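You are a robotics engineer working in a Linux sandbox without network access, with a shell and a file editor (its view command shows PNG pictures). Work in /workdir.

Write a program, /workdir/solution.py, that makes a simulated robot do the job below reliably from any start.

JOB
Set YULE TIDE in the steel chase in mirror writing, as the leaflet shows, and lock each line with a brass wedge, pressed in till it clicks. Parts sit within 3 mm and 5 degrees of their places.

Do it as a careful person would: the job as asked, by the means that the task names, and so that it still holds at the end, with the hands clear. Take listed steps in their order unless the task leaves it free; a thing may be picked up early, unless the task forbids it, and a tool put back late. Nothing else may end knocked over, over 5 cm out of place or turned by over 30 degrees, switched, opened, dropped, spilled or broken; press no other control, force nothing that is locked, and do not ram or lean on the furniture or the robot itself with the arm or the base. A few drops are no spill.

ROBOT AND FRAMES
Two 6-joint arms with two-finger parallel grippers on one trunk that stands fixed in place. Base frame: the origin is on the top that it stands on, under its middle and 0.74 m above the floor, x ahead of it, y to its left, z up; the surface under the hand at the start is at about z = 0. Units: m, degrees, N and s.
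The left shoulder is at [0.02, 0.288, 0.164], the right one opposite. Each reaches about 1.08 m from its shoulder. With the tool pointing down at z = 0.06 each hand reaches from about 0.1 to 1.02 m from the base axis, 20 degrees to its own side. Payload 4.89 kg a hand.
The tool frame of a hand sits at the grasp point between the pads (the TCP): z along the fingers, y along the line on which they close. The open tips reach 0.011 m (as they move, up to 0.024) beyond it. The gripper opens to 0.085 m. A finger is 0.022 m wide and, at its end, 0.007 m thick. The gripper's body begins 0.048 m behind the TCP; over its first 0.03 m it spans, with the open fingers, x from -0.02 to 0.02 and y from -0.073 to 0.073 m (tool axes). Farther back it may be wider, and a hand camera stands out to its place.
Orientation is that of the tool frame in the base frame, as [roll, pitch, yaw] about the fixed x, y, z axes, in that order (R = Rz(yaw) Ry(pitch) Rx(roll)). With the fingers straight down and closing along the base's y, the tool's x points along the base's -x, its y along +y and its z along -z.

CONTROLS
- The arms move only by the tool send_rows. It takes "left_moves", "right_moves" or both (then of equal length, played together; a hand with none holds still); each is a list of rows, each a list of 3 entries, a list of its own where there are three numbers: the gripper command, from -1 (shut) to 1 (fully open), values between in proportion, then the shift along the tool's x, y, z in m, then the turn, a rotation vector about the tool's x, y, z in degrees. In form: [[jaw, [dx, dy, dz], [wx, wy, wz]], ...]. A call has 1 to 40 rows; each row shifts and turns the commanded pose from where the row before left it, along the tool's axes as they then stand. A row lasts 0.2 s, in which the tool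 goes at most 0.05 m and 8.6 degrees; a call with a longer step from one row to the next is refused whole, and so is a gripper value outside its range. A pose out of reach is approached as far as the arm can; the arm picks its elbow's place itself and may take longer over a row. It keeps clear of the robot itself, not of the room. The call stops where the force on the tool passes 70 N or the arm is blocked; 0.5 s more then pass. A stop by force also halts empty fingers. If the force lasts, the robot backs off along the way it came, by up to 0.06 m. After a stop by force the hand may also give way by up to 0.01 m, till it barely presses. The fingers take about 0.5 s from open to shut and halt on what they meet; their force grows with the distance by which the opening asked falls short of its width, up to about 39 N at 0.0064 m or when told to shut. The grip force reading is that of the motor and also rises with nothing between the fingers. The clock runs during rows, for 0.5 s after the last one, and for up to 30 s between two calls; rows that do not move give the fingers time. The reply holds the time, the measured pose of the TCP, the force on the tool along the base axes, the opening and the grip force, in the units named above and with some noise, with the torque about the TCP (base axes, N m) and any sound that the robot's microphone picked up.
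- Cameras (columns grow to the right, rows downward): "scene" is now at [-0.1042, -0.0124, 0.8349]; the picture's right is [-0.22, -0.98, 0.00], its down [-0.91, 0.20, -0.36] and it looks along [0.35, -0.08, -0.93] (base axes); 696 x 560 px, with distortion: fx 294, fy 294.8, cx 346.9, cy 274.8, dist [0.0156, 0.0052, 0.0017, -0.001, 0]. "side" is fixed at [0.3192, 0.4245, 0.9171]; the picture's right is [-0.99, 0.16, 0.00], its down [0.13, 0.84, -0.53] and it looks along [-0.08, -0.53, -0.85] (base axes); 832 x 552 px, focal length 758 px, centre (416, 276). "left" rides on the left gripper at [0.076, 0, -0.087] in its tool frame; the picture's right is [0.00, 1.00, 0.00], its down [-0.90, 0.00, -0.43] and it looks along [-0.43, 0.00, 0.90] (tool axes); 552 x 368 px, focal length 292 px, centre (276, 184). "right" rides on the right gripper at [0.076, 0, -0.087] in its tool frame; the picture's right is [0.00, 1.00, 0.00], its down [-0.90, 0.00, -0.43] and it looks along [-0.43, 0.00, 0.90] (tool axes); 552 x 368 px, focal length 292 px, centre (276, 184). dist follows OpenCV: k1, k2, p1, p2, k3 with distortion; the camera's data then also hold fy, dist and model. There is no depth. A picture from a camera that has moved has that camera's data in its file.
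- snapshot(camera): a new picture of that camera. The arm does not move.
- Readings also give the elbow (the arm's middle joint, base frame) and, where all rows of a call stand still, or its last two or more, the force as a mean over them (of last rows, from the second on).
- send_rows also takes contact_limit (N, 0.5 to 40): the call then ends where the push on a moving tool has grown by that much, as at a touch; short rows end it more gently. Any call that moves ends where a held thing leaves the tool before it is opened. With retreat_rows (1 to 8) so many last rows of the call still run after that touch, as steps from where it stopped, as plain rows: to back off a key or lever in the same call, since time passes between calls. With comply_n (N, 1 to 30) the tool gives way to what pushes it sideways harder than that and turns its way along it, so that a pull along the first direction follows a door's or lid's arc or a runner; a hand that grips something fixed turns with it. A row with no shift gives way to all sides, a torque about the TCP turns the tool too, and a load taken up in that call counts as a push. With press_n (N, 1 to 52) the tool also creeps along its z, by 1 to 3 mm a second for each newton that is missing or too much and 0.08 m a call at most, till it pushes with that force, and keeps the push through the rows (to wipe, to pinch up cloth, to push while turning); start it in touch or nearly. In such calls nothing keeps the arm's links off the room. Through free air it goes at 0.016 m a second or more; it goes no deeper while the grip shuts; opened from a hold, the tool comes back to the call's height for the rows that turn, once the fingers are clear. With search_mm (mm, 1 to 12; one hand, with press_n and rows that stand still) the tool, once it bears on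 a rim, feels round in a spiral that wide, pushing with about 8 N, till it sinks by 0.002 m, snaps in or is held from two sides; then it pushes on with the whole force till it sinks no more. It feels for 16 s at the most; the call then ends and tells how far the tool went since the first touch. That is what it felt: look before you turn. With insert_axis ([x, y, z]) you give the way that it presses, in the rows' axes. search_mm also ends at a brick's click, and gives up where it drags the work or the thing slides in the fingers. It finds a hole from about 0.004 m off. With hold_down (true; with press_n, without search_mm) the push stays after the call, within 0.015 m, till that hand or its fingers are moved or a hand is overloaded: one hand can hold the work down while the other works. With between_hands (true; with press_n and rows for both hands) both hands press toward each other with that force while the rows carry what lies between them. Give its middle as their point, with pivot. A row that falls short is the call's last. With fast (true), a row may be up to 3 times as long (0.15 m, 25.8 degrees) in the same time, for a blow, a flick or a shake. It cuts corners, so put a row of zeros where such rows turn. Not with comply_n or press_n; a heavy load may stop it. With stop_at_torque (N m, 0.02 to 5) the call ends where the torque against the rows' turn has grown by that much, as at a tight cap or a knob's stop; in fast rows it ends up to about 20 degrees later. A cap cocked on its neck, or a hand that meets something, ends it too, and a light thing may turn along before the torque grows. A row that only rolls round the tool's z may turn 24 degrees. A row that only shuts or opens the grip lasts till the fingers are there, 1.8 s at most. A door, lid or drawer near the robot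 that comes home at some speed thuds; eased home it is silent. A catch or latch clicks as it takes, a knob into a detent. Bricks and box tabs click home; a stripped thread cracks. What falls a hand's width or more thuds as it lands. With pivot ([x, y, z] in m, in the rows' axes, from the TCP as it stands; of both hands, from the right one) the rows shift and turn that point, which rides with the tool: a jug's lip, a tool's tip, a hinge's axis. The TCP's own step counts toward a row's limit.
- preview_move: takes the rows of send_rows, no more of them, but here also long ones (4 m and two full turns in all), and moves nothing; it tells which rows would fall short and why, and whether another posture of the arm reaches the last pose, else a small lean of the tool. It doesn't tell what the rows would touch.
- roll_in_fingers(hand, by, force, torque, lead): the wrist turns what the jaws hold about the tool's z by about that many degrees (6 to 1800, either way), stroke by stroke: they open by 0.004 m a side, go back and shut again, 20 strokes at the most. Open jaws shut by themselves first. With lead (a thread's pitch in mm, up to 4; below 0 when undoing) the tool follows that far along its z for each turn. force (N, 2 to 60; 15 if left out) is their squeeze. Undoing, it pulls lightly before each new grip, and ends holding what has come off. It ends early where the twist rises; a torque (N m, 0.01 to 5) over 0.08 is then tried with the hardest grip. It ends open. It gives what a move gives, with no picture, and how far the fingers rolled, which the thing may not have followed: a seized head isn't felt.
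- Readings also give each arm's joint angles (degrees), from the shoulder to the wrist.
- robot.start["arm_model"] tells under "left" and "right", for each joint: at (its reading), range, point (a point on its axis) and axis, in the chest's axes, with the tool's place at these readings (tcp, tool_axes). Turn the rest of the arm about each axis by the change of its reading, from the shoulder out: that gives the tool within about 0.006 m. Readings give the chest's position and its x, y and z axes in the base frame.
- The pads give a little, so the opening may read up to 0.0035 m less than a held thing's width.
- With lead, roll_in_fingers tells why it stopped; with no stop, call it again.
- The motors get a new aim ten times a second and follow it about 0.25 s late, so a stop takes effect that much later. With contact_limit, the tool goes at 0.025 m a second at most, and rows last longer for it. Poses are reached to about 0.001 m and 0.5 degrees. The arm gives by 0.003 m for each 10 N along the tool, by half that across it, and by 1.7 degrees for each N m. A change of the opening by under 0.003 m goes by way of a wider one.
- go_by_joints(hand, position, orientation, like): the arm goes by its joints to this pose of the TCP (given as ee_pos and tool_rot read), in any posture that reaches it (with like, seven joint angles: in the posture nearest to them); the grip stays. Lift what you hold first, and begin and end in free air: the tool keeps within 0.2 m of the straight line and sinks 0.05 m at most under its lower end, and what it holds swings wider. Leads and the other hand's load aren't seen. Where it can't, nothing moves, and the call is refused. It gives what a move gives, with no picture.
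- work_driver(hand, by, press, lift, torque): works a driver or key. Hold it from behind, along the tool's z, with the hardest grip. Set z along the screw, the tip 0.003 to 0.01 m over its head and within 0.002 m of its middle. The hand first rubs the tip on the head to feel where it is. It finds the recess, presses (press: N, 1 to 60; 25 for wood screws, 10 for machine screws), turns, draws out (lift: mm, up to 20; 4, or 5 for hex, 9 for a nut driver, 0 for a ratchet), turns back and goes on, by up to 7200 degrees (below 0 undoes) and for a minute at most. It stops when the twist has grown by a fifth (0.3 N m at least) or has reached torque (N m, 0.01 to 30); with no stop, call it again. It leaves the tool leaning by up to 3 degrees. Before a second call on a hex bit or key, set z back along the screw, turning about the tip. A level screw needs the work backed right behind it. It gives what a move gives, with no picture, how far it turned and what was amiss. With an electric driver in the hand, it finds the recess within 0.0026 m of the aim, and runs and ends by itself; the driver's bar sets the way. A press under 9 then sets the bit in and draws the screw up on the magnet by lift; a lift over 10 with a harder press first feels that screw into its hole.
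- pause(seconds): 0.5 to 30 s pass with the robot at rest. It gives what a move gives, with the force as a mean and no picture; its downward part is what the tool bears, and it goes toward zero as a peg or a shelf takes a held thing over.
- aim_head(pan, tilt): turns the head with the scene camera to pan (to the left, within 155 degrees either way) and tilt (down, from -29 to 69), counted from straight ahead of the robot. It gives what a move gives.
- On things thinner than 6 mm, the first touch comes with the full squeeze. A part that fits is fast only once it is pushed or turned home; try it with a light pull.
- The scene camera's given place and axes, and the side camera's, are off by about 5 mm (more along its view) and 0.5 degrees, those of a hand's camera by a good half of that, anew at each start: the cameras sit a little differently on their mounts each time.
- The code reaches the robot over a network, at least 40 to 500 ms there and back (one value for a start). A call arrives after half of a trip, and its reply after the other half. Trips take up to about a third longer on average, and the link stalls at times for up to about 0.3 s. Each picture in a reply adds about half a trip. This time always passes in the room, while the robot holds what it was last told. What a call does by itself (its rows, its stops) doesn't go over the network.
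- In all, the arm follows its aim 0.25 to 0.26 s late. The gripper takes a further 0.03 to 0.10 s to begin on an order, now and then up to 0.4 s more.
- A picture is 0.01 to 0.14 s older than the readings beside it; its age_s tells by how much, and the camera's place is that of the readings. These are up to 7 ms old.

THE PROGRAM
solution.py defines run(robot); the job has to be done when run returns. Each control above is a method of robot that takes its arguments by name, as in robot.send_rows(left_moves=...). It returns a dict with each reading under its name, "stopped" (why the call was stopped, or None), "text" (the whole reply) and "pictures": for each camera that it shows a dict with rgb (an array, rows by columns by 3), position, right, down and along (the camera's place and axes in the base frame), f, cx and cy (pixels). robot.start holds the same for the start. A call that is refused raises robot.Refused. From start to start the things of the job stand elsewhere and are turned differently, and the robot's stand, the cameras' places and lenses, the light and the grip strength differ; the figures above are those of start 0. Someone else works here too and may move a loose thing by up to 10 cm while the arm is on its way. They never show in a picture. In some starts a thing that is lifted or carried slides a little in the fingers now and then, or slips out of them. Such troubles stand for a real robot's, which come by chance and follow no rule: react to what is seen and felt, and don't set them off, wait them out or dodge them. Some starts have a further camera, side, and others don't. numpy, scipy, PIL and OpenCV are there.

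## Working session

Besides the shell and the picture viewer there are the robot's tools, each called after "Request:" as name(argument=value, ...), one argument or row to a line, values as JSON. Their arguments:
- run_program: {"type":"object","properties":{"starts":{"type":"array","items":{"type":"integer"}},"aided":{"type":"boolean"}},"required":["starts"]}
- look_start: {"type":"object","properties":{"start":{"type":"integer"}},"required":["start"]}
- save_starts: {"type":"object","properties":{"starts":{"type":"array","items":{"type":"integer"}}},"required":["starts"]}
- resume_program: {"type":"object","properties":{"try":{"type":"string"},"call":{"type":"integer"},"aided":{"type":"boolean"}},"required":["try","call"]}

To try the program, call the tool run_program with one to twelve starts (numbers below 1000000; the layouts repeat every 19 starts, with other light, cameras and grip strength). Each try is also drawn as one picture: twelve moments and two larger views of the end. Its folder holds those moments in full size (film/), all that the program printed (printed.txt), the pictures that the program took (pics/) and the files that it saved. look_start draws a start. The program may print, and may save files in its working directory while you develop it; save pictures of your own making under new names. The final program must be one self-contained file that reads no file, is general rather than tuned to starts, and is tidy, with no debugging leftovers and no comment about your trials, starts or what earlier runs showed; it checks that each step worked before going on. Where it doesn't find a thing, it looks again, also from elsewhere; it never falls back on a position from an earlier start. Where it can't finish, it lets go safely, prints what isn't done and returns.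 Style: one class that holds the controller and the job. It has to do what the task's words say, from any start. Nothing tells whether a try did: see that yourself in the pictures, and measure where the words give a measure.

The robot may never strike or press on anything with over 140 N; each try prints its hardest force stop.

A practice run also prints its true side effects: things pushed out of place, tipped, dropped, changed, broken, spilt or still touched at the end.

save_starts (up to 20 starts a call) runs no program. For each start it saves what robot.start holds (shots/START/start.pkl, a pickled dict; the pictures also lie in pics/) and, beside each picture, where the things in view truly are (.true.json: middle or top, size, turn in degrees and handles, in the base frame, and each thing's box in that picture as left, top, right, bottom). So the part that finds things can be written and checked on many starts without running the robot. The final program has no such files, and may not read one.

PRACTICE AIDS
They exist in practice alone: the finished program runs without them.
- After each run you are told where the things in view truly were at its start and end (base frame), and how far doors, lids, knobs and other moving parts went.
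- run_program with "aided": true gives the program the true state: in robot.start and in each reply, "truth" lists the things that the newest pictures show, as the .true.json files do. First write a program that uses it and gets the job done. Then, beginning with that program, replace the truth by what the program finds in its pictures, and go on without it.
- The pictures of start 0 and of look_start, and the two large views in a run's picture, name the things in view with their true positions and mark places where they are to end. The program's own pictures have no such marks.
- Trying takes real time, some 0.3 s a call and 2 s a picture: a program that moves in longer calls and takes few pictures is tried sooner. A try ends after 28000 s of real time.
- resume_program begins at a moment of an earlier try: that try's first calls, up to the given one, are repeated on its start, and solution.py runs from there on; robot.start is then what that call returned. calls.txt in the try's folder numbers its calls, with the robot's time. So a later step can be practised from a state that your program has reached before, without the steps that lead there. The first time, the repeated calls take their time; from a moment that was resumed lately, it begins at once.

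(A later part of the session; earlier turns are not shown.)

```bash
cd /workdir; sed -n 1,520p dev/sol.py
```

```text
"""Sets YULE TIDE in the chase in mirror writing and locks each line with a brass wedge."""

import re
from itertools import islice, product
from types import SimpleNamespace

import cv2
import numpy as np
from numpy.linalg import inv, norm
from scipy.optimize import least_squares
from scipy.spatial.transform import Rotation


# ---------------------------------------------------------------- geometry

X, Y, Z = np.eye(3)


def unit(v):
    return v / np.maximum(norm(v, axis=-1, keepdims=True), 1e-12)


def dot(a, b):
    return (a * b).sum(-1)


def grid(*axes):
    """All combinations of the values, one a row."""
    return np.stack(np.meshgrid(*axes, indexing="ij"), -1).reshape(-1, len(axes))


def shift(offset):
    """The 4 x 4 pose (or stack of poses) that moves by offset."""
    offset = np.asarray(offset, float)
    pose = np.tile(np.eye(4), offset.shape[:-1] + (1, 1))
    pose[..., :3, 3] = offset
    return pose


def turn(axis, degrees=1.0):
    """The pose (or stack of poses) that turns by the rotation vector axis * degrees."""
    vector = np.asarray(axis, float) * np.asarray(degrees, float)[..., None]
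    pose = shift(np.zeros(vector.shape))
    matrices = Rotation.from_rotvec(vector.reshape(-1, 3), degrees=True).as_matrix()
    pose[..., :3, :3] = matrices.reshape(vector.shape + (3,))
    return pose


def frame(x, y, z, origin=(0, 0, 0)):
    pose = shift(origin)
    pose[:3, :3] = Rotation.from_matrix(np.column_stack([x, y, z])).as_matrix()
    return pose


def swing(a, b):
    """The shortest rotation vector, in degrees, that takes direction a to direction b."""
    axis = np.cross(a, b)
    return unit(axis) * np.degrees(np.arctan2(norm(axis), a @ b))


def rotation_of(pose):
    return Rotation.from_matrix(pose[..., :3, :3]).as_rotvec(degrees=True)


def tilt_of(pose):
    """The angle between the pose's z axis and straight up."""
    return np.degrees(np.arccos(np.clip(pose[..., 2, 2], -1, 1)))


def difference(a, b):
    """How far two poses are apart, in m and in degrees."""
    return norm(a[..., :3, 3] - b[..., :3, 3], axis=-1), norm(rotation_of(inv(a) @ b), axis=-1)


def place(pose, points):
    """Points (n, 3) given in the pose or poses, in the frame that those are given in."""
    return points @ np.swapaxes(pose[..., :3, :3], -1, -2) + pose[..., None, :3, 3]


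def place_balls(pose, balls):
    """Likewise for balls (x, y, z, radius)."""
    middles = place(pose, balls[:, :3])
    return np.concatenate([middles, 0 * middles[..., :1] + balls[:, 3:]], -1)


def pointing_down(yaw, pitch=0.0):
    """A tool whose camera faces along yaw; a negative pitch makes the camera look steeper."""
    return turn(Z, yaw) @ turn(Y, 180.0 - np.asarray(pitch, float))


def glide(start, goal, step=0.03, long_way=False):
    """Poses along the straight line from start to goal, no more than a row apart."""
    lean = swing(start[:3, 2], goal[:3, 2])
    roll = rotation_of(inv(turn(lean) @ start) @ goal)[2]
    if long_way:
        roll -= np.copysign(360, roll)
    line = goal[:3, 3] - start[:3, 3]
    rows = max(norm(line) / step, np.hypot(norm(lean), roll) / 7, 1)
    share = np.linspace(0, 1, int(np.ceil(rows)) + 1)[1:]
    poses = turn(lean, share) @ start @ turn(Z, roll * share)
    poses[:, :3, 3] = start[:3, 3] + share[:, None] * line
    return poses


def box_distance(points, pose, half):
    """Signed distance of points from the box of this half size about pose."""
    out = np.abs((points - pose[:3, 3]) @ pose[:3, :3]) - half
    return norm(np.maximum(out, 0), axis=-1) + np.minimum(out.max(-1), 0)


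def rod_balls(rods, count=6):
    """Balls (..., n, 4) that fill rods (a, b, radius)."""
    middles = [np.linspace(*np.broadcast_arrays(a, b), count, axis=-2) for a, b, _ in rods]
    return np.concatenate([np.concatenate([m, 0 * m[..., :1] + rod[2]], -1)
                           for m, rod in zip(middles, rods)], -2)


def rod_gap(balls, rods):
    """The least gap between balls (..., n, 4) and rods."""
    gaps = []
    for a, b, radius in rods:
        along, offset = np.subtract(b, a)[..., None, :], balls[..., :3] - np.array(a)[..., None, :]
        share = np.clip(dot(offset, along) / dot(along, along), 0, 1)
        gaps.append(norm(offset - share[..., None] * along, axis=-1) - balls[..., 3] - radius)
    return np.min(gaps, axis=(0, -1))


# ---------------------------------------------------------------- the robot's own shape

SIDE = {"left": 1, "right": -1}
OTHER = {"left": "right", "right": "left"}
OPEN = 0.085
RIGHT_BASE = np.array([0.06, -0.42, 0.164])
CAMERA = frame((0, 1, 0), (-0.903, 0, -0.43), (-0.43, 0, 0.903), (0.076, 0, -0.087))
HEAD_POLE = [((0, 0, 0), (0, 0, 0.06), 0.05), ((-0.08, 0, 0.08), (0.045, 0, 0.08), 0.022),
             ((0, 0, 0.08), (-0.12, 0, 0.85), 0.015)]


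def tip_reach(opening):
    """How far the fingertips stand out beyond the TCP."""
    return np.sqrt(0.0575 ** 2 - (0.037 - (OPEN - opening) / 2) ** 2) - 0.033


def finger_balls(opening):
    """Balls (x, y, z, radius) in the tool frame that fill the finger on the +y side."""
    pad = grid([-0.007, 0, 0.007], [0.004], -np.arange(0.004, 0.035, 0.006), [0.004])
    corners = grid([-0.011, 0, 0.011], [0, 0.0075], [0], [0])
    back = np.vstack([grid([-0.004, 0.004], [0.009], [-0.011, -0.018], [0.005]),
                      grid([-0.007, 0.007], [0.009], [-0.027, -0.037], [0.007])])
    joints = np.vstack([grid([-0.012, 0, 0.012], [0.006], [-0.047], [0.008]),
                        grid([-0.005, 0.005], [0.022], [-0.05], [0.01])])
    return np.vstack([pad, corners, back, joints]) + [0, opening / 2, tip_reach(opening), 0]


def hand_balls(opening):
    """Balls in the tool frame that fill the fingers, the gripper's body and its camera."""
    links = np.vstack([grid([-0.007, 0.007], [0.01, 0.03], [-0.06], [0.013]),
                       grid([0], [0.047 + opening / 8], [-0.055, -0.07, -0.088], [0.015]),
                       grid([-0.02, 0.02], [0.02], [-0.1], [0.02])])
    half = np.vstack([finger_balls(opening), links])
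    middle = [(0, 0, -0.13, 0.042), (0, 0, -0.17, 0.042), (0, 0, -0.21, 0.045),
              (0.055, 0, -0.11, 0.02), (0.085, 0, -0.105, 0.026)]
    return np.vstack([half, half * [1, -1, 1, 1], middle])


def arm_shape(hand, tools):
    """The arm's links as rods (a, b, radius) at these tool poses, the last joint's angle,
    and how well the arm's usual posture reaches them (below 0: it doesn't)."""
    mirror = np.array([1, -SIDE[hand], 1])
    x, z, tcp = (tools[..., :3, column] * mirror for column in (0, 2, 3))
    base = RIGHT_BASE + 0 * tcp
    wrist = tcp - 0.242 * z
    to_wrist = wrist - base
    radius = np.hypot(to_wrist[..., 0], to_wrist[..., 1])
    pan = np.arctan2(to_wrist[..., 1], to_wrist[..., 0]) - np.arcsin(np.minimum(0.134 / radius, 1))
    ahead = np.stack([np.cos(pan), np.sin(pan), 0 * pan], -1)
    across = np.cross(Z, ahead)
    neck = unit(np.cross(z, across))
    end = to_wrist - 0.1 * neck - 0.134 * across
    bend = (dot(end, end) - 0.425 ** 2 - 0.392 ** 2) / (2 * 0.425 * 0.392)
    angle = np.arccos(np.clip(bend, -1, 1))
    lift = (np.arctan2(dot(end, ahead), end[..., 2])
            - np.arctan2(0.392 * np.sin(angle), 0.425 + 0.392 * np.cos(angle)))[..., None]
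    elbow = base + 0.425 * (np.sin(lift) * ahead + np.cos(lift) * Z)
    roll = np.degrees(np.arctan2(dot(np.cross(neck, -x), z), -dot(x, neck)))
    rods = {"base": (base * [1, 1, 0], base, 0.065),
            "shoulder": (base, base + 0.158 * across, 0.06),
            "upper arm": (base + 0.138 * across, elbow + 0.138 * across, 0.05),
            "elbow": (elbow + 0.138 * across, elbow, 0.058),
            "forearm": (elbow, base + end, 0.04),
            "wrist": (base + end - 0.015 * across, wrist - 0.1 * neck, 0.042),
            "neck": (wrist - 0.1 * neck, wrist, 0.042),
            "hand": (wrist - 0.02 * z, tcp, 0.045)}
    slack = np.min([radius - 0.16, bend + 0.925, (0.93 - bend) / 5, (168 - np.abs(roll)) / 500,
                    (0.9 - np.abs(dot(z, across))) / 5], axis=0)
    return {name: (a * mirror, b * mirror, r) for name, (a, b, r) in rods.items()}, roll, slack


def robot_balls(tools, openings, eye):
    """Balls that fill all of the robot that the camera of one hand may see."""
    balls = [rod_balls(HEAD_POLE, 30)]
    for hand, tool in tools.items():
        *rods, _ = arm_shape(hand, tool)[0].values()
        balls += [rod_balls(rods, 12),
                  place_balls(tool, hand_balls(openings[hand])[:-5 if hand == eye else None])]
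    return np.vstack(balls)


# ---------------------------------------------------------------- the shapes of the things

MAT_TOP, CHASE_FLOOR, CHASE_TOP, TYPE_TOP = 0.009, 0.012, 0.022, 0.035
WEDGE = "wedge"
# Each line as it is set, from the chase's right end to its left: the middle of its pocket
# (toward the red triangle), half the pocket's length and the parts.
LINES = [(0.034, 0.0657, ("Y", "U", "L", "E", WEDGE)),
         (-0.034, 0.0607, ("T", "I", "D", "E", WEDGE))]
# Each block's width, then the outline of its mirrored letter and of any hole in it, in mm.
LETTERS = {
    "Y": (32, "12.6 17 5 17 -2.2 3 -9.8 17 -12.6 17 -3.6 -2 -3.6 -17 3.6 -17 3.6 -2"),
    "U": (31, "12.5 17 5 17 5 -6.5 2.4 -10.8 -1.6 -12.8 -5.6 -12 -9.6 -7.5 -9.8 17 -12.5 17 "
              "-12.5 -6.5 -8.5 -14 -2.5 -17 3 -17 8.5 -14 12.5 -6.5"),
    "L": (24, "8.7 17 1.3 17 1.3 -14.2 -8.7 -14.2 -8.7 -17 8.7 -17"),
    "E": (27, "10.2 17 -10.2 17 -10.2 14.2 2.8 14.2 2.8 6.9 -6.2 6.9 -6.2 4.1 2.8 4.1 "
              "2.8 -14.2 -10.2 -14.2 -10.2 -17 10.2 -17"),
    "T": (30, "11.7 17 -11.7 17 -11.7 14.2 -3.7 14.2 -3.7 -17 3.7 -17 3.7 14.2 11.7 14.2"),
    "I": (14, "3.7 17 -3.7 17 -3.7 -17 3.7 -17"),
    "D": (34, "14 17 3.5 17 -6.5 13.5 -11.5 9 -14 3.3 -14 -3.3 -11.5 -9 -6.5 -13.5 3.5 -17 14 -17",
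          "6.5 14.2 6.5 -14.2 0 -13.3 -7 -9.5 -11.2 -2.5 -11.2 2.5 -7 9.5 0 13.3"),
    "V": (35, "14.2 17 6.8 17 -2.2 -7 -11.6 17 -14.2 17 -2 -17 3.9 -17"),
    "F": (26, "9.5 17 -9.5 17 -9.5 14.2 2.1 14.2 2.1 6.9 -6.2 6.9 -6.2 4.1 2.1 4.1 2.1 -17 9.5 -17"),
    "P": (28, "11 17 -0.2 17 -5.2 15.3 -9.2 12.4 -11.2 7.7 -9.2 1.7 3.6 -4.9 3.6 -17 11 -17",
          "3.6 14.2 3.6 -0.5 0 0.3 -6.4 3.4 -8.4 7.6 -6.8 10.7 -2.4 13.5"),
}


def rectangle(left, right, low, high):
    return np.array([(left, low), (right, low), (right, high), (left, high)], float)


def prism(outline, bottom, top, weights, spacing=3.5, pose=np.eye(4)):
    """Samples along the edges of an upright prism (mm, its outline running anticlockwise).
    Each row holds a point, the stretch of edge that it stands for, the normals of the faces to
    the left and right of that, and the weights of the evidence that counts there."""
    corners = np.column_stack([outline, 0 * outline[:, 0]])
    sides = np.roll(corners, -1, 0) - corners
    walls = unit(np.cross(sides, Z))
    edges = []
    for corner, side, wall, before in zip(corners, sides, walls, np.roll(walls, 1, 0)):
        edges += [(corner + top * Z, side, Z, wall), (corner + bottom * Z, side, wall, -Z)]
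        if top - bottom > 5:
            edges.append((corner + bottom * Z, (top - bottom) * Z, before, wall))
    rows = []
    for start, side, left, right in edges:
        count = int(np.ceil(norm(side) / spacing))
        for share in (np.arange(count) + 0.5) / count:
            vectors = np.array([(start + share * side) / 1000, side / count / 1000, left, right])
            rows.append(np.r_[(vectors @ pose[:3, :3].T).ravel(), weights])
    return np.array(rows, np.float32)


def make_shapes():
    """Each thing's half size, its body's top, the colour that marks it and its edges, about its
    middle (the chase: about the table under it). x runs along a line of type, y up the letters."""
    plain, marked, both = (1, 0.5, 0), (0, 0, 1), (0.6, 0.5, 0.6)   # outline, crease, colour
    shapes = {}
    for letter, (width, *outlines) in LETTERS.items():
        edges = [prism(rectangle(-width / 2, width / 2, -21, 21), -11.5, 8.5, plain, 6)]
        edges += [prism(np.array(outline.split(), float).reshape(-1, 2), 8.5, 11.5, marked, 6)
                  for outline in outlines]
        shapes[letter] = SimpleNamespace(half=np.array([width / 2000, 0.021, 0.0115]), top=0.0085,
                                         colour="ink", edges=np.vstack(edges))
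    profile = np.array([(5, -9.5), (8, -2.5), (8, 9.3), (-8, 9.3), (-8, -2.5), (-5, -9.5)])
    shapes[WEDGE] = SimpleNamespace(half=np.array([0.008, 0.0208, 0.0095]), top=0.0095, colour="brass",
                                    edges=prism(profile, -20.65, 20.65, both, 5, turn(X, 90)))
    top, floor = CHASE_TOP * 1000, CHASE_FLOOR * 1000
    edges = [prism(rectangle(-88, 88, -72, 72), MAT_TOP * 1000, top, plain, 12),
             prism(np.array([(-14, 58), (14, 58), (0, 70)]), top, top, marked, 6)]
    bars = [(-88, 88, -12.7, 12.7), (-88, 88, 55.3, 72), (-88, 88, -72, -55.3)]
    for middle, half, _ in LINES:
        end, near, far = 1000 * np.array([half, middle - 0.0213, middle + 0.0213])
        edges.append(prism(rectangle(-end, end, near, far)[::-1], floor, top, plain, 8))
        bars += [(-88, -end, near, far), (end, 88, near, far)]
    for shape in shapes.values():
        shape.boxes = [(np.eye(4), shape.half)]
    boxes = [(shift([a + b, c + d, 0]), np.array([b - a, d - c, CHASE_TOP])) for a, b, c, d in np.divide(bars, 2000)]
    shapes["chase"] = SimpleNamespace(half=np.array([0.088, 0.072, CHASE_TOP]), colour="red", edges=np.vstack(edges),
                                      boxes=boxes + [(np.eye(4), np.array([0.088, 0.072, CHASE_FLOOR]))])
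    return shapes


def make_slots(middle, half, names):
    """Where the parts of a line belong in the chase."""
    slots, right = [], half
    for name in names:
        width, _, height = SHAPES[name].half
        x = width - half if name == WEDGE else right - width
        slots.append(SimpleNamespace(name=name, pose=shift([x, middle, CHASE_FLOOR + height]), filled=False))
        right -= 2 * width
    return slots


def make_part(name, pose):
    """A part that is known to be what its name says."""
    return SimpleNamespace(name=name, pose=pose, quality=1, odds={name: 1})


def boxes_of(things):
    """The boxes (pose, half size) that fill these things."""
    return [(thing.pose @ pose, half) for thing in things for pose, half in SHAPES[thing.name].boxes]


def distance_from(things, points):
    return np.min([box_distance(points, *box) for box in boxes_of(things)] + [1 + 0 * points[..., 0]], axis=0)


def likenesses(name):
    """The turns that leave the thing looking the same."""
    return turn(Z, [0, 180] if name in ("I", WEDGE) else [0])


def corners_of(name):
    """The corners of the box about a thing, and the middles of its edges and faces."""
    return grid(*[[-1, 0, 1]] * 3) * SHAPES[name].half


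def depth_below(name, pose):
    """How far the thing reaches below its middle."""
    return np.abs(pose[..., 2, :3]) @ SHAPES[name].half


SHAPES = make_shapes()
UPRIGHT = [np.eye(4)]
FALLEN = [turn(Y, 90), turn(Y, -90), turn(Y, 180), turn(X, 90), turn(X, -90)]


# ---------------------------------------------------------------- pictures

MAT_COLOUR = np.array([65, 100, 83], np.float32)
LYING_FLAT = (0.004, 0.004, 0, 0, 0, 8)
LYING_ANYHOW = (0.004, 0.004, 0.003, 8, 8, 8)
WIDE_SEARCH = (6, 5, 4, 3, 2, 2, 1.5, 1.5, 1.5)
HALF_DARK = np.log(65)   # between ink and shaded wood
FIRM = 0.62   # the quality from which a fit is trusted


def blur(image, sigma):
    return cv2.GaussianBlur(image, (0, 0), sigma)


def ramp(values, low, high):
    return np.clip((values - low) / (high - low), 0, 1)


def white_balance(rgb):
    """Gains that give the green mat its usual colour, or None if too little of it shows."""
    pixels, gains = blur(rgb, 2)[::3, ::3].reshape(-1, 3), np.ones(3, np.float32)
    for _ in range(3):
        red, green, blue = (pixels * gains).T
        mat = pixels[(green > 1.15 * red) & (green > 1.03 * blue) & (green > 40)]
        if len(mat) < 1500:
            return None
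        gains = MAT_COLOUR / np.median(mat, 0).astype(np.float32)
    return gains


def project(view, points):
    """Pixels and depths of points."""
    local = place(inv(view.camera), points) @ view.lens.T
    return local[:, :2] / np.maximum(local[:, 2:], 1e-3), local[:, 2]


def make_view(picture, hand, mount, gains, balls):
    """A picture with its camera, and with what the balls hide marked as blind."""
    view = SimpleNamespace(
        rgb=picture["rgb"], hand=hand, gains=gains, clear=np.ones(picture["rgb"].shape[:2], np.uint8),
        camera=frame(picture["right"], picture["down"], picture["along"], picture["position"]) @ mount,
        lens=np.array([[picture["f"], 0, picture["cx"] - 0.5],
                       [0, picture["f"], picture["cy"] - 0.5], [0, 0, 1]]))
    pixels, depths = project(view, balls[:, :3])
    for pixel, depth, ball in zip(pixels, depths, balls):
        if depth > 1.2 * ball[3] + 0.01 and np.abs(pixel).max() < 2000:
            slant = norm(ball[:3] - view.camera[:3, 3]) / depth
            size = picture["f"] * ball[3] / depth * min(slant, 1.3)
            cv2.circle(view.clear, tuple(int(p) for p in pixel), int(size) + 5, 0, -1)
    return view


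def colours(rgb, gains):
    """How much each pixel looks like the things that are looked for, and the picture with the
    mat's ruling taken out."""
    rgb = rgb.astype(np.float32)
    glare = ramp(np.minimum(rgb[..., 0], rgb[..., 1]), 244, 252)
    rgb = rgb * gains
    unruled = cv2.morphologyEx(rgb, cv2.MORPH_OPEN, np.ones((7, 7)))
    on_mat = (ramp(unruled[..., 1] / (unruled[..., 0] + 1), 1.06, 1.2)
              * ramp(unruled[..., 1] / (unruled[..., 2] + 1), 0.98, 1.05)
              * ramp(rgb[..., 1] / (rgb[..., 0] + 1), 0.98, 1.08))
    rgb = rgb + on_mat[..., None] * (0.8 * MAT_COLOUR - rgb)
    red, green, blue = np.moveaxis(rgb + 8, -1, 0)
    pink, yellow = np.log(red / green), np.log(green / blue)
    return SimpleNamespace(
        picture=np.dstack([np.log(green + 15), 1.5 * pink, 1.5 * yellow]), vivid=np.hypot(pink, yellow),
        ink=(blue - red) / 80, red=ramp(red / green, 1.2, 1.8),
        brass=np.maximum(np.clip(yellow, 0.25, 0.9), 0.9 * glare), mat=on_mat,
        ground=(on_mat > 0.3) | ((blur(yellow, 1) > 0.17) & (red < 1.5 * green)))


def slopes(image):
    return cv2.Scharr(image, -1, 1, 0) / 32, cv2.Scharr(image, -1, 0, 1) / 32


def depths_of(things, patch):
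    """How far ahead the nearest of these things is at each pixel of the patch (1 m: none is)."""
    size = len(patch.clear)
    rays = np.float32((grid(range(size), range(size), [0])[:, [1, 0, 2]] - size / 2 + 0.01) / patch.focal)
    rays[:, 2] = 1
    depths = np.ones(size * size, np.float32)
    for pose, half in boxes_of(things):
        eye = np.float32(inv(pose) @ patch.camera)
        near_and_far = np.float32([-half - 0.001, half + 0.001] - eye[:3, 3])[..., None] / (eye[:3, :3] @ rays.T + 1e-9)
        enter, leave = near_and_far.min(0).max(0), near_and_far.max(0).min(0)
        depths = np.where((0 < enter) & (enter < leave), np.minimum(depths, enter), depths)
    return depths.reshape(size, size)


def patches(views, centre, radius, known=(), pitch=0.0007, most=None):
    """Squares of the best views, all of one scale and looking straight at centre. They tell what
    the known things hide, and where the edges of known parts may mislead a search."""
    size, found = 2 * int(radius / pitch), []
    known = [thing for thing in known if thing.quality > FIRM and distance_from([thing], centre) < radius + 0.05]
    for view in views:
        ray = centre - view.camera[:3, 3]
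        camera = turn(swing(view.camera[:3, 2], ray)) @ view.camera
        camera[:3, 3] = view.camera[:3, 3]
        focal = norm(ray) / pitch
        lens = np.array([[focal, 0, size / 2], [0, focal, size / 2], [0, 0, 1]])
        warp = lens @ camera[:3, :3].T @ view.camera[:3, :3] @ inv(view.lens)
        clear = cv2.warpPerspective(view.clear, warp, (size, size), flags=cv2.INTER_NEAREST)
        share = clear[size // 4:-size // 4, size // 4:-size // 4].mean()
        if ray @ view.camera[:3, 2] > 0 and share > 0.2:
            found.append(SimpleNamespace(
                view=view, camera=camera, focal=focal, pitch=pitch, warp=warp, maps={},
                clear=clear.astype(np.float32), worth=(share * camera[2, 2]) ** 2 / focal))
    found = sorted(found, key=lambda patch: -patch.worth)[:most]
    for patch in found:
        rgb = cv2.warpPerspective(patch.view.rgb, patch.warp, (size, size), flags=cv2.INTER_CUBIC,
                                  borderMode=cv2.BORDER_REPLICATE)
        patch.colours = colours(rgb, patch.view.gains)
        patch.depths = patch.clear * depths_of(known, patch)
        patch.misleading = depths_of([thing for thing in known if thing.name != "chase"], patch) < 1
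    return found


def edge_maps(patch, colour, spread=0):
    """Per pixel: the way across any edge (its angle doubled), and the way in which the colour
    grows; both are about 1 long on a clear edge."""
    if (colour, spread) not in patch.maps:
        gx, gy = slopes(blur(patch.colours.picture, 0.8))
        energy = (gx ** 2 + gy ** 2).sum(-1)
        scale = np.sqrt(energy * (2 * blur(energy, 3) + 0.012 ** 2)) + 0.004 ** 2
        cx, cy = slopes(blur(getattr(patch.colours, colour), 0.8))
        contrast = np.sqrt(2 * blur(cx ** 2 + cy ** 2, 3) + 0.04 ** 2)
        maps = np.dstack([(gx ** 2 - gy ** 2).sum(-1) / scale, 2 * (gx * gy).sum(-1) / scale,
                          cx / contrast, cy / contrast]).astype(np.float32) * patch.clear[..., None]
        if spread:
            maps[patch.misleading] *= 0.4
        patch.maps[colour, spread] = blur(maps, spread) if spread else maps
    return patch.maps[colour, spread]


def outlines(name, poses, patch):
    """The edge samples that the patch would show of the thing at each pose: whose they are,
    their pixels and normals there, what counts as evidence, and how they move with the pose."""
    shape = SHAPES[name]
    points, stretches, lefts, rights, weights = np.split(shape.edges, 5, axis=1)
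    local = (inv(patch.camera) @ poses).astype(np.float32)
    eye = inv(local)[:, :3, 3]
    left, right = (np.float32(eye @ faces.T > dot(points, faces)) for faces in (lefts, rights))
    plain = np.where(left == right, left * weights[:, 1], weights[:, 0])
    signed = (left - right) * weights[:, 2] * ((unit(eye)[:, 2:] > 0.3) | (shape.colour != "ink"))
    owner, sample = np.nonzero(plain + np.abs(signed))
    plain, signed = plain[owner, sample], signed[owner, sample]
    arms, along = ((v @ local[:, :3, :3].swapaxes(1, 2))[owner, sample] for v in (points, stretches))
    spots = arms + local[owner, :3, 3]
    rays = spots[:, :2] / spots[:, 2:]
    dx, dy = (along[:, :2] - rays * along[:, 2:]).T
    length = np.hypot(dx, dy) + 1e-9
    nx, ny = dy / length, -dx / length
    pixels = (rays * patch.focal + len(patch.clear) / 2).astype(np.float32)
    normals = np.column_stack([nx, ny])
    pull = np.column_stack([normals, -dot(normals, rays)]) * patch.focal / spots[:, 2:]
    in_sight = spots[:, 2] < cv2.remap(patch.depths, pixels[None], None, cv2.INTER_NEAREST)[0]
    worth = plain + np.abs(signed)
    signs = np.column_stack([plain * (nx * nx - ny * ny), plain * 2 * nx * ny, signed * nx, signed * ny])
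    return SimpleNamespace(
        owner=owner, pixels=pixels, normals=normals, signs=(signs / worth[:, None]).astype(np.float32),
        length=length * worth * in_sight, pull=pull @ patch.camera[:3, :3].T, arms=arms @ patch.camera[:3, :3].T)


def response(edges, maps, offsets):
    """How well the maps bear out each edge sample, at each of these offsets in pixels."""
    u, v = (edges.pixels[:, i, None] + offsets[..., i].astype(np.float32) for i in (0, 1))
    values = cv2.remap(maps, u, v, cv2.INTER_LINEAR)
    return sum(values[..., i] * edges.signs[:, i, None] for i in range(4))


def scan(name, poses, shifts, seen, most):
    """The likeliest of these poses, each moved by the best of the shifts."""
    merits = np.zeros((len(poses), len(shifts)))
    for patch in seen:
        edges = outlines(name, poses, patch)
        offsets = shifts @ patch.camera[:3, :2] / patch.pitch
        found = response(edges, edge_maps(patch, SHAPES[name].colour, 2.5), offsets)
        merits += ((edges.owner == np.arange(len(poses))[:, None]) * edges.length) @ (found - 0.06)
    best = np.argsort(-merits.max(1))[:most]
    return shift(shifts[merits.argmax(1)[best]]) @ poses[best], merits.max(1)[best]


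def nudge(poses, steps):
    """The poses shifted and turned (m, degrees) about their own origins."""
```

```bash
cd /workdir; sed -n 520,1000p dev/sol.py
```

```text
    """The poses shifted and turned (m, degrees) about their own origins."""
    moved = turn(steps[..., 3:]) @ poses
    moved[..., :3, 3] = poses[..., :3, 3] + steps[..., :3]
    return moved


def refine(name, starts, seen, doubt, windows=(4, 3, 3, 2, 2, 1.5, 1.5)):
    """Draws the thing's edges onto those in the patches, from each start; gives the best fit.
    doubt tells how far it may shift and turn: six widths, or six such steps as rows."""
    freedom = np.diag(doubt) if np.ndim(doubt) == 1 else doubt
    moves, poses = np.zeros((len(starts), 6)), starts
    for window in windows:
        reach = np.linspace(-2, 2, 2 * int(1.5 * window) + 3) * window
        stiffness, force = np.tile(np.eye(6), (len(starts), 1, 1)), -moves
        found, shown = np.zeros((2, len(starts)))
        for patch in seen:
            edges = outlines(name, poses, patch)
            strength = response(edges, edge_maps(patch, SHAPES[name].colour),
                                reach[:, None] * edges.normals[:, None])
            peaks = np.maximum(strength, 0) ** 3 * np.exp(-0.5 * (reach / window) ** 2)
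            miss = peaks @ reach / (peaks.sum(1) + 1e-6)
            levers = np.hstack([edges.pull, np.radians(np.cross(edges.arms, edges.pull))]) @ freedom.T
            owned = (edges.owner == np.arange(len(starts))[:, None]) * edges.length
            weighted = (owned * np.sqrt(peaks.max(1)) / (0.002 * window ** 2))[:, None] * levers.T
            stiffness, force = stiffness + weighted @ levers, force + weighted @ miss
            found, shown = found + owned @ strength[:, len(reach) // 2], shown + owned.sum(1)
        moves = moves + np.linalg.solve(stiffness, force[..., None])[..., 0]
        poses = nudge(starts, moves @ freedom)
    best = np.argmax(found - 0.3 * shown)
    return SimpleNamespace(name=name, pose=poses[best], merit=found[best] - 0.3 * shown[best],
                           quality=found[best] / (shown[best] + 0.03), shown=shown[best])


def face_the_ink(fit, seen):
    """The pose of a block that lies on its side or end, turned round if it is darker where its
    letter would be then."""
    edges = SHAPES[fit.name].edges
    edges = edges[edges[:, 2] > SHAPES[fit.name].top + 0.001]
    letter = edges[:, :3] - 0.0013 * (edges[:, 6:9] + edges[:, 9:12])

    def brightness(pose):
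        total = weight = 0
        for patch in seen:
            spots = place(inv(patch.camera) @ pose, letter)
            pixels = np.float32(spots[:, :2] / spots[:, 2:] * patch.focal + len(patch.clear) / 2)
            light, depths = (cv2.remap(image, pixels[None], None, cv2.INTER_NEAREST)[0]
                             for image in (patch.colours.picture[..., 0], patch.depths))
            frontal = max(unit(patch.camera[:3, 3] - pose[:3, 3]) @ pose[:3, 2] + 0.2, 0)
            shown = frontal * (spots[:, 2] < depths)
            total, weight = total + shown @ (light - HALF_DARK), weight + shown.sum()
        return total / (weight + 1)

    upward = np.eye(3)[np.abs(fit.pose[2, :2]).argmax()]
    return min(fit.pose, fit.pose @ shift(-0.003 * Z) @ turn(upward, 180), key=brightness)


def ground_point(view, pixels, height):
    """Where the rays through pixels pass this height."""
    rays = np.column_stack([pixels, np.ones(len(pixels))]) @ inv(view.lens).T @ view.camera[:3, :3].T
    return view.camera[:3, 3] + rays * (height - view.camera[2, 3]) / rays[:, 2:]


def square(reach, step):
    """Level shifts up to reach either way."""
    steps = np.arange(-round(reach / step), round(reach / step) + 1) * step
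    return grid(steps, steps, [0])


def find_chase(views, last_seen):
    """Tries the place where the chase was last seen, and each small red mark as its triangle."""
    fits, doubt = [], (0.005, 0.005, 0, 0, 0, 3)
    for view in views:
        if last_seen is not None:
            fits.append(refine("chase", last_seen[None], patches([view], last_seen[:3, 3], 0.18, pitch=0.0015), doubt))
        red = colours(view.rgb, view.gains).red * view.clear > 0.5
        _, _, boxes, middles = cv2.connectedComponentsWithStats(red.astype(np.uint8))
        for mark in ground_point(view, middles[(boxes[:, 4] > 25) & (boxes[:, 4] < 600)], CHASE_TOP):
            seen = patches([view], mark, 0.18, pitch=0.0015)
            poses = shift(mark * [1, 1, 0]) @ turn(Z, np.arange(0, 360, 4)) @ shift(-0.062 * Y)
            fits.append(refine("chase", scan("chase", poses, square(0.003, 0.003), seen, 2)[0], seen, doubt))
    return max((fit for fit in fits if fit.quality > 0.65), key=lambda fit: fit.merit, default=None)


def calibrate(views, chase):
    """The chase's pose and each camera's true place on its mount, from views of the chase."""
    corners = grid([-0.07, 0.07], [-0.06, 0.06], [CHASE_TOP])
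    sightings = []
    for view in views:
        seen = patches([view], chase[:3, 3], 0.13, pitch=0.0009)
        fit = refine("chase", chase[None], seen, (0.005,) * 3 + (0.5,) * 3, WIDE_SEARCH)
        if fit.quality > 0.7 and fit.shown > 0.9:
            sightings.append((view, project(view, place(fit.pose, corners))[0]))

    def unpack(x):
        mounts = {hand: shift(y[:3] / 1000) @ turn(y[3:]) for hand, y in zip(SIDE, x[3:].reshape(2, 6))}
        return chase @ shift([x[0] / 1000, x[1] / 1000, 0]) @ turn(Z, x[2]), mounts

    def errors(x):
        pose, mounts = unpack(x)
        misses = [project(SimpleNamespace(camera=view.camera @ mounts[view.hand], lens=view.lens),
                          place(pose, corners))[0] - pixels for view, pixels in sightings]
        return np.r_[np.ravel(misses) / 0.3, x[3:] / np.tile([3, 3, 3, 0.3, 0.3, 0.3], 2)]

    return unpack(least_squares(errors, np.zeros(15), loss="soft_l1").x)


# ---------------------------------------------------------------- the room

CELL = 0.003
MAP_X, MAP_Y = np.arange(-0.09, 0.87, CELL), np.arange(-0.78, 0.78, CELL)
MAP_POINTS = grid(MAP_X, MAP_Y, [0]).reshape(len(MAP_X), len(MAP_Y), 3)
LEVELS = np.arange(0.045, 0.275, 0.015, dtype=np.float32)
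# Before the room is mapped, the arms stay over the highest level and close to the robot.
UNKNOWN_ROOM = SimpleNamespace(spans=np.zeros(MAP_POINTS.shape[:2] + LEVELS.shape, np.float32),
                               low=np.array([-1, -0.52]), high=np.array([0.62, 0.52]))


def disc(radius):
    return cv2.getStructuringElement(cv2.MORPH_ELLIPSE, (2 * radius + 1,) * 2)


def closed(mask, radius):
    return cv2.morphologyEx(mask.astype(np.uint8), cv2.MORPH_CLOSE, disc(radius))


def without_specks(mask, least):
    _, labels, boxes, _ = cv2.connectedComponentsWithStats(mask.astype(np.uint8))
    return mask & (boxes[:, 4] > least)[labels]


def on_map(view, image, height):
    """An image of the view as it falls on the map at this height."""
    plane = np.array([[0, CELL, MAP_X[0]], [CELL, 0, MAP_Y[0]], [0, 0, height], [0, 0, 1]])
    warp = view.lens @ inv(view.camera)[:3] @ plane
    ahead = np.add.outer(np.arange(len(MAP_X)) * warp[2, 1], np.arange(len(MAP_Y)) * warp[2, 0])
    return (ahead > 0.03 - warp[2, 2]) * cv2.warpPerspective(
        image.astype(np.float32), warp, ahead.shape[::-1], flags=cv2.INTER_LINEAR | cv2.WARP_INVERSE_MAP)


def slant(view):
    """How far from straight down the view sees each spot of the map, as a tangent."""
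    return norm(MAP_POINTS[..., :2] - view.camera[:2, 3], axis=-1) / view.camera[2, 3]


def expanse(mask, view):
    """The large, unbroken stretches of a mask."""
    return without_specks(cv2.morphologyEx(closed(mask, 1), cv2.MORPH_OPEN, disc(2)) * view.clear > 0, 5000)


def map_room(views, chase):
    """The mat, how far the ground was seen to go before any wall, and how far each spot is from
    what may reach each level. Space is empty if the ground shows through it, or else something
    vivid in one view and something dull in another."""
    no_dull, no_vivid = np.zeros((2,) + LEVELS.shape + MAP_POINTS.shape[:2], bool)
    bare, green = np.zeros((2,) + MAP_POINTS.shape[:2])
    for view in views:
        seen = colours(view.rgb, view.gains)
        ground = expanse(seen.ground, view)
        vivid, dull = (expanse(mask & ~seen.ground, view) for mask in (seen.vivid > 0.26, seen.vivid < 0.18))
        for level, height in enumerate(LEVELS):
            no_dull[level] |= on_map(view, ground | vivid, height) > 0.9
            no_vivid[level] |= on_map(view, ground | dull, height) > 0.9
        bare += (on_map(view, ground, 0) > 0.9) & (slant(view) < 0.7)
        green += on_map(view, (seen.mat - 0.3) * view.clear, MAT_TOP)
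    free = no_dull & no_vivid
    free[-1] = True
    taken = ((bare == 0) | ~free[0]) & (box_distance(MAP_POINTS, chase, SHAPES["chase"].half) > 0.015)
    taken = without_specks(cv2.morphologyEx(taken.astype(np.uint8), cv2.MORPH_OPEN, disc(1)) > 0, 300)
    taken = cv2.morphologyEx(taken.astype(np.uint8), cv2.MORPH_CLOSE, np.ones((15, 15)))
    x, y = MAP_POINTS[..., 0], np.abs(MAP_POINTS[..., 1])
    robot = (np.hypot(x - RIGHT_BASE[0], y + RIGHT_BASE[1]) < 0.16) | (np.hypot(x, y) < 0.1) | (x < 0.07)
    heights = taken * ~robot * LEVELS[1:][free[1:].argmax(0)]
    ground = MAP_POINTS[without_specks(bare > 0, 2000), :2]
    (x, y), size, angle = cv2.minAreaRect(MAP_POINTS[without_specks(green > 0, 2000), :2].astype(np.float32))
    return SimpleNamespace(
        spans=CELL * np.dstack([cv2.distanceTransform(np.uint8(heights < level), cv2.DIST_L2, 5)
                                for level in LEVELS]),
        low=np.minimum(UNKNOWN_ROOM.low, ground.min(0) + 0.04),
        high=np.maximum(UNKNOWN_ROOM.high, ground.max(0) - 0.04),
        mat=SimpleNamespace(pose=shift([x, y, 0]) @ turn(Z, angle), half=np.r_[np.add(size, CELL) / 2, MAT_TOP]))


def room_distance(room, points):
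    """Distance of points from the large things on the table."""
    cells = np.rint((points[..., :2] - MAP_POINTS[0, 0, :2]) / CELL).astype(int)
    cells = np.clip(cells, 0, np.subtract(MAP_POINTS.shape[:2], 1))
    over = np.maximum(points[..., 2:3].astype(np.float32) - LEVELS, 0)
    return np.sqrt((room.spans[cells[..., 0], cells[..., 1]] ** 2 + over ** 2).min(-1))


def wall_distance(room, points):
    return np.minimum(points[..., :2] - room.low, room.high - points[..., :2]).min(-1)


def likely_spots(views, room, chase, type_set):
    """How much each spot of the map looks like a loose part: by corners that stand out from the
    ground, or in the chase by the colour of wood and brass."""
    corners, weight, warm = np.zeros((3,) + MAP_POINTS.shape[:2])
    for view in views:
        seen, height, steep = colours(view.rgb, view.gains), view.camera[2, 3], slant(view) < 1
        near_ground = closed(expanse(seen.ground, view), 9) * view.clear
        gx, gy = slopes(blur(seen.picture, 0.7))
        scale = cv2.erode(near_ground, disc(2)) / ((gx ** 2 + gy ** 2).sum(-1) + 0.03 ** 2)
        width = 0.007 * view.lens[0, 0] / height
        xx, xy, yy = (blur(g.sum(-1) * scale, width) for g in (gx * gx, gx * gy, gy * gy))
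        trust = cv2.erode(near_ground, disc(3), borderValue=0) / height ** 2
        corners += on_map(view, (xx + yy - np.hypot(xx - yy, 2 * xy)) * width * trust, 0.022) * steep
        weight += on_map(view, trust, 0.022) * steep
        warm += on_map(view, (closed(seen.ground & (seen.mat < 0.3), 4) - 0.5) * view.clear, 0.033) * steep
    on_ground = (room.spans[..., 0] > 0) & (box_distance(MAP_POINTS, room.mat.pose, room.mat.half) < 0.22)
    return np.where(box_distance(MAP_POINTS, chase, SHAPES["chase"].half) > 0.002, corners / (weight + 2) * on_ground,
                    3.0 * (warm > 0) * (distance_from(type_set, MAP_POINTS + 0.025 * Z) > 0.004))


def supports(spot, mat, chase, type_set):
    """How a thing may lie at a spot, as (slope, level, doubt): flat on the table, the mat, the
    chase or the type, askew across the edge of any of them, or half in a pocket."""
    found, edges = [], []
    for pose, half, level in ((mat.pose, mat.half, 0.007), (chase, SHAPES["chase"].half, 0.017)):
        edge, *beside = box_distance(spot + 1e-4 * np.array([0 * X, X, Y]), pose, half + Z)
        edges.append(edge)
        if -0.015 < edge < 0.038:
            found.append((turn(unit(np.cross(Z, [*(beside - edge), 0])), 20), level, LYING_ANYHOW))
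    from_type = distance_from(type_set, spot * [1, 1, 0] + CHASE_TOP * Z)
    levels = {0: edges[0] > -0.003, MAT_TOP: edges[0] < 0.012 and edges[1] > -0.003,
              CHASE_TOP: edges[1] < 0.012, CHASE_FLOOR: edges[1] < -0.015, TYPE_TOP: from_type < 0.012}
    found += [(np.eye(4), level, LYING_FLAT) for level, possible in levels.items() if possible]
    for lean, level, possible in ((18, 0.018, edges[1] < -0.005), (30, 0.03, from_type < 0.03)):
        found += [(turn(chase[:3, :3] @ axis, lean), level, LYING_ANYHOW) for axis in (X, -X, Y, -Y) if possible]
    return found


def recognise(spot, seen, supports, names, attitudes):
    """Fits of these things, lying in these attitudes near a spot."""
    trials, fits = [], []
    for name, attitude, (slope, level, doubt) in product(names, attitudes, supports):
        middle = shift([*spot[:2], level + depth_below(name, attitude)])
        poses = middle @ slope @ turn(Z, np.arange(0, 360, 12)) @ attitude
        starts, merits = scan(name, poses, square(0.018, 0.0036), seen[:2], 4)
        trials.append((merits[0], name, starts, doubt))
    for _, name, starts, doubt in sorted(trials, key=lambda trial: -trial[0])[:10]:
        fit = refine(name, starts, seen, doubt)
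        if name != WEDGE and 45 < tilt_of(fit.pose) < 135:
            fit = refine(name, face_the_ink(fit, seen)[None], seen, doubt)
        fit.merit *= (1 if doubt is LYING_FLAT else 0.9) * (1 if tilt_of(fit.pose) < 135 else 0.85)
        fits.append(fit)
    return fits


def best_of(fits):
    """The best fit, with the odds of each name against its own."""
    fits = sorted(fits, key=lambda fit: fit.merit)
    fits[-1].odds = {fit.name: fit.merit / max(fits[-1].merit, 1e-6) for fit in fits}
    return fits[-1]


def find_parts(views, room, chase, type_set, wanted):
    """The loose blocks and wedges that show in the views; wanted ones may have fallen over."""
    likely, sites, missing = likely_spots(views, room, chase, type_set), [], list(wanted)
    known = type_set + [make_part("chase", chase)]
    while (smooth := blur(likely, 3.5)).max() > 0.7 and len(sites) < 45:
        spot = MAP_POINTS[np.unravel_index(smooth.argmax(), smooth.shape)] + 0.02 * Z
        site = spot, patches(views, spot, 0.055, known, most=4), supports(spot, room.mat, chase, type_set)
        fits = recognise(*site, [*LETTERS, WEDGE], UPRIGHT)
        fit = best_of(fits)
        firm = fit.quality > FIRM and fit.name != WEDGE
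        sites.append((None if firm else site, fits))
        likely[norm(MAP_POINTS[..., :2] - spot[:2], axis=-1) < 0.015] = 0
        if fit.quality > 0.45:
            likely[distance_from([fit], MAP_POINTS + fit.pose[2, 3] * Z) < 0.012] = 0
        if firm:
            known.append(fit)
            if fit.name in missing:
                missing.remove(fit.name)
    found = [best_of(fits + (recognise(*site, sorted(set(missing)), FALLEN) if site else []))
             for site, fits in sites]
    parts = []
    for fit in sorted(found, key=lambda fit: -fit.merit):
        if fit.quality > 0.45 and distance_from(parts + type_set, fit.pose[:3, 3]) > 0.005:
            parts.append(fit)
    return parts


# ---------------------------------------------------------------- grasps

HOVER = 0.07
MOST_LEAN = 62
STROKE = 0.02   # how far a part is dragged before it is looked at again
# How a part may be laid down, each with the number of grasps that it then takes to set it.
RESTS = list(zip((1, 2, 2, 3, 3, 3), UPRIGHT + FALLEN))


def lean_of(tools):
    return 180 - tilt_of(tools)


def gripping_balls(width, opening):
    """Balls that fill the hand as it shuts from opening to width, with room to spare at the back."""
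    balls = np.vstack([hand_balls(opening), finger_balls(width), finger_balls(width) * [1, -1, 1, 1]])
    balls[:, 3] += 0.05 * np.maximum(-balls[:, 2], 0)
    return balls


def backed_off(tools):
    """Poses from which the fingers come down on a part without brushing it."""
    across = tools[..., :3, 1]
    return shift(HOVER * unit(Z - across * across[..., 2:])) @ tools


def setting_grasps(name):
    """The tool poses, in the part's frame, with which it can be set: across its length, clear of
    the chase's rim and of the block to its right."""
    shape = SHAPES[name]
    tcp = [min(0, shape.half[0] - 0.013), 0, shape.top - 0.0075 + tip_reach(2 * shape.half[1])]
    return shift(tcp) @ pointing_down([0, 180])


def shifting_grasps(name, axis):
    """Tool poses, in the part's frame, that shut along this axis of it, and the share of a full
    hold that the pads get there."""
    shape, closing, other = SHAPES[name], np.eye(3)[axis], np.eye(3)[axis - 1]
    pitch, roll, aside, deep = grid(np.arange(0, 360, 10), [0, 180], np.arange(-4, 5) * 0.003,
                                    np.arange(-6, 5) * 0.0015).T
    tips = (frame(np.cross(closing, other), closing, other) @ turn(Y, pitch) @ turn(Z, roll)
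            @ shift(np.column_stack([aside, 0 * aside, deep])))
    pad = place(tips, grid(np.arange(-4, 5) * 0.0022, [0], -np.arange(0.0005, 0.024, 0.001)))
    touching = (np.abs(pad) < shape.half).all(-1) & (pad[..., 2] < shape.top)
    return tips @ shift(-tip_reach(2 * shape.half[axis]) * Z), np.minimum(touching.sum(1) / 100, 1)


def touching_poses(part):
    """Tool poses in which the shut fingertips bear on the top of a part, near its middle."""
    up = np.abs(part.pose[2, :3])
    top = part.pose[:3, 3] + Z * SHAPES[part.name].half[up.argmax()] / up.max()
    yaw, aside = grid(np.arange(0, 360, 15), (0, -0.005, 0.005)).T
    return shift(top) @ pointing_down(yaw) @ shift(np.outer(aside, X) - tip_reach(0) * Z)


def resting_costs(name, grasps, balls):
    """What it costs to lay the part down from each grasp, in the best attitude that this allows."""
    costs = []
    for steps, attitude in RESTS:
        tools = shift(depth_below(name, attitude) * Z) @ attitude @ grasps
        gaps = (tools[:, 2, :3] @ balls[:, :3].T + tools[:, 2, 3:] - balls[:, 3]).min(1)
        possible = (gaps > 0.001) & (lean_of(tools) < MOST_LEAN)
        costs.append(np.where(possible, 10 * steps + (lean_of(tools) / 60) ** 2, np.inf))
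    return np.min(costs, 0)


def tightness(gaps, ample):
    """A cost that grows as a gap gets narrower than ample."""
    return np.where(gaps > 0, 2 * np.maximum(1 - gaps / ample, 0), np.inf)


# ---------------------------------------------------------------- the controller and the job

PARK_HEIGHT = 0.31
# With a hand raised like this, the other arm can pass under it and close by its shoulder.
RAISED = {hand: shift([0.48, -0.02 * side, 0.58]) @ pointing_down(-20 * side, 70) for hand, side in SIDE.items()}
WAY_SPOTS = [(0.36, 0.08), (0.36, -0.05), (0.42, 0.18), (0.27, 0)]   # y toward the hand's own side
ARM_GIVE = np.array([0.00015, 0.00015, 0.0003])   # m for each N, with the tool pointing down
MOST_STEPS, MOST_SETBACKS, MOST_SURVEYS = 70, 16, 20
# Places for the hand cameras, from the chase; y counts toward each hand's own side.
# Each row: where it is, the spot that it looks at, and the way that the hand faces.
HIGH_LOOKS = [((0.24, 0.14, 0.41), (0.24, 0.14, 0), 0), ((0.2, 0.42, 0.41), (0.2, 0.42, 0), 0)]
SLANT_LOOKS = [((0.33, 0.1, 0.39), (0.12, 0.1, 0), 180), ((0.33, 0.47, 0.37), (0.03, 0.38, 0), 195),
               ((0.13, 0.54, 0.37), (0.13, 0.24, 0), -90), ((-0.02, 0.36, 0.37), (0.28, 0.42, 0), 10),
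               ((0.13, 0.12, 0.33), (0.13, 0.42, 0), 90)]
LOW_LOOKS = [((x, y, 0.29), (x, y, 0), 0) for x, y in ((0.1, 0.26), (-0.11, 0.28), (-0.15, 0.09), (0.12, 0.09))]
CHASE_EYES = {-90: (0, 0, 0.21), 0: (-0.11, 0, 0.19), 90: (0, -0.1, 0.19)}


class Typesetter:
    """Drives the arms through the job, one at a time. A step that fails raises RuntimeError."""

    def __init__(self, robot):
        self.robot, self.reply = robot, robot.start
        self.hand, self.raised = "left", False
        self.aims = {hand: self.tool(hand) for hand in SIDE}
        self.parks = dict(self.aims)
        self.openings = dict.fromkeys(SIDE, OPEN)
        self.mounts = dict.fromkeys(SIDE, np.eye(4))
        self.gains = {hand: np.ones(3, np.float32) for hand in SIDE}
        self.room, self.chase, self.surveys = UNKNOWN_ROOM, None, 0
        self.slots = [slot for line in LINES for slot in make_slots(*line)]
        self.loose, self.shunned = [], []
        self.held, self.clicked = None, False

    # ------------------------------------------------------------ what is where

    def wanted(self):
        return [slot.name for slot in self.slots if not slot.filled]

    def next_slot(self):
        return next(slot for slot in self.slots if not slot.filled)

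    def type_set(self):
        return [make_part(slot.name, self.chase @ slot.pose) for slot in self.slots if slot.filled]

    def things(self, but=None):
        return [part for part in self.loose if part is not but] + self.type_set() + [make_part("chase", self.chase)]

    def forget(self, part):
        self.loose = [other for other in self.loose if other is not part]

    # ------------------------------------------------------------ moving

    def tool(self, hand=None):
        hand = hand or self.hand
        pose = shift(self.reply[f"{hand}_ee_pos"])
        pose[:3, :3] = Rotation.from_euler("xyz", self.reply[f"{hand}_tool_rot"], degrees=True).as_matrix()
        return pose

    def width(self, hand=None):
        return float(np.clip(self.reply[f"{hand or self.hand}_gripper_width"], 0, OPEN))

    def note(self, reply):
        """Takes in new readings, and notices a wedge's click and the loss of a held part."""
        self.reply = reply
        for sound in re.findall(r"\b(?:snap|click|pop)\b", " ".join(re.findall("heard:.*", reply["text"]))):
            self.clicked = sound != "pop"
        if self.held and self.width() < self.held.width - 0.005:
            name, self.held, self.loose = self.held.name, None, []
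            raise RuntimeError(f"the {name} slipped out of the fingers")

    def rows(self, poses):
        steps = inv(np.concatenate([[self.aims[self.hand]], poses[:-1]])) @ poses
        jaw = 2 * self.openings[self.hand] / OPEN - 1
        return {f"{self.hand}_moves": [[jaw, step[:3, 3].tolist(), rotation_of(step).tolist()] for step in steps]}

    def send(self, poses, **options):
        """Moves the tool through the poses; False if the call was stopped."""
        for first in range(0, len(poses), 40):
            batch = poses[first:first + 40]
            self.reply = self.robot.send_rows(**self.rows(batch), **options)
            miss = rotation_of(inv(batch[-1]) @ self.tool())
            self.aims[self.hand] = batch[-1] @ turn(miss, 0.25 if norm(miss) < 1.5 else 1)
            self.aims[self.hand][:3, 3] = self.tool()[:3, 3]
            self.note(self.reply)
            if self.reply["stopped"]:
                return False
        return True

    def stay(self, rows, **options):
        return self.send(np.array([self.aims[self.hand]] * rows), **options)

    def grip(self, opening):
        if opening != self.openings[self.hand]:
            self.openings[self.hand] = opening
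            self.stay(1)

    def move(self, goal):
        return self.send(glide(self.aims[self.hand], goal))

    def feel(self, goal, step=0.002, limit=4):
        """Moves straight and slowly; False if the tool touched something on the way."""
        return self.send(glide(self.aims[self.hand], goal, step), contact_limit=limit)

    def creep(self, goal):
        """Feels its way to goal and takes out what error remains."""
        free = self.feel(goal, 0.005)
        for _ in range(3):
            if free and difference(self.tool(), goal)[0] > 0.0004:
                free = self.send(np.array([goal] * 3), contact_limit=4)
        return free

    def rise(self, height):
        aim = self.aims[self.hand]
        if aim[2, 3] < height - 0.005:
            self.move(shift((height - aim[2, 3]) * Z) @ aim)

    # ------------------------------------------------------------ keeping clear

    def arm_margin(self, hand, tools, other):
        """By how much the arm is within its reach and off the robot, the walls and tall things,
        with the other hand at the pose other."""
        rods, _, slack = arm_shape(hand, tools)
        base, shoulder, upper_arm, elbow, forearm, wrist, neck, _ = rods.values()
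        gripper = hand_balls(OPEN)
        gripper = place_balls(tools, np.vstack([gripper[:-5:3], gripper[-5:]]))
        joints, links = rod_balls([wrist, neck], 3), rod_balls([upper_arm, elbow, forearm], 6)
```

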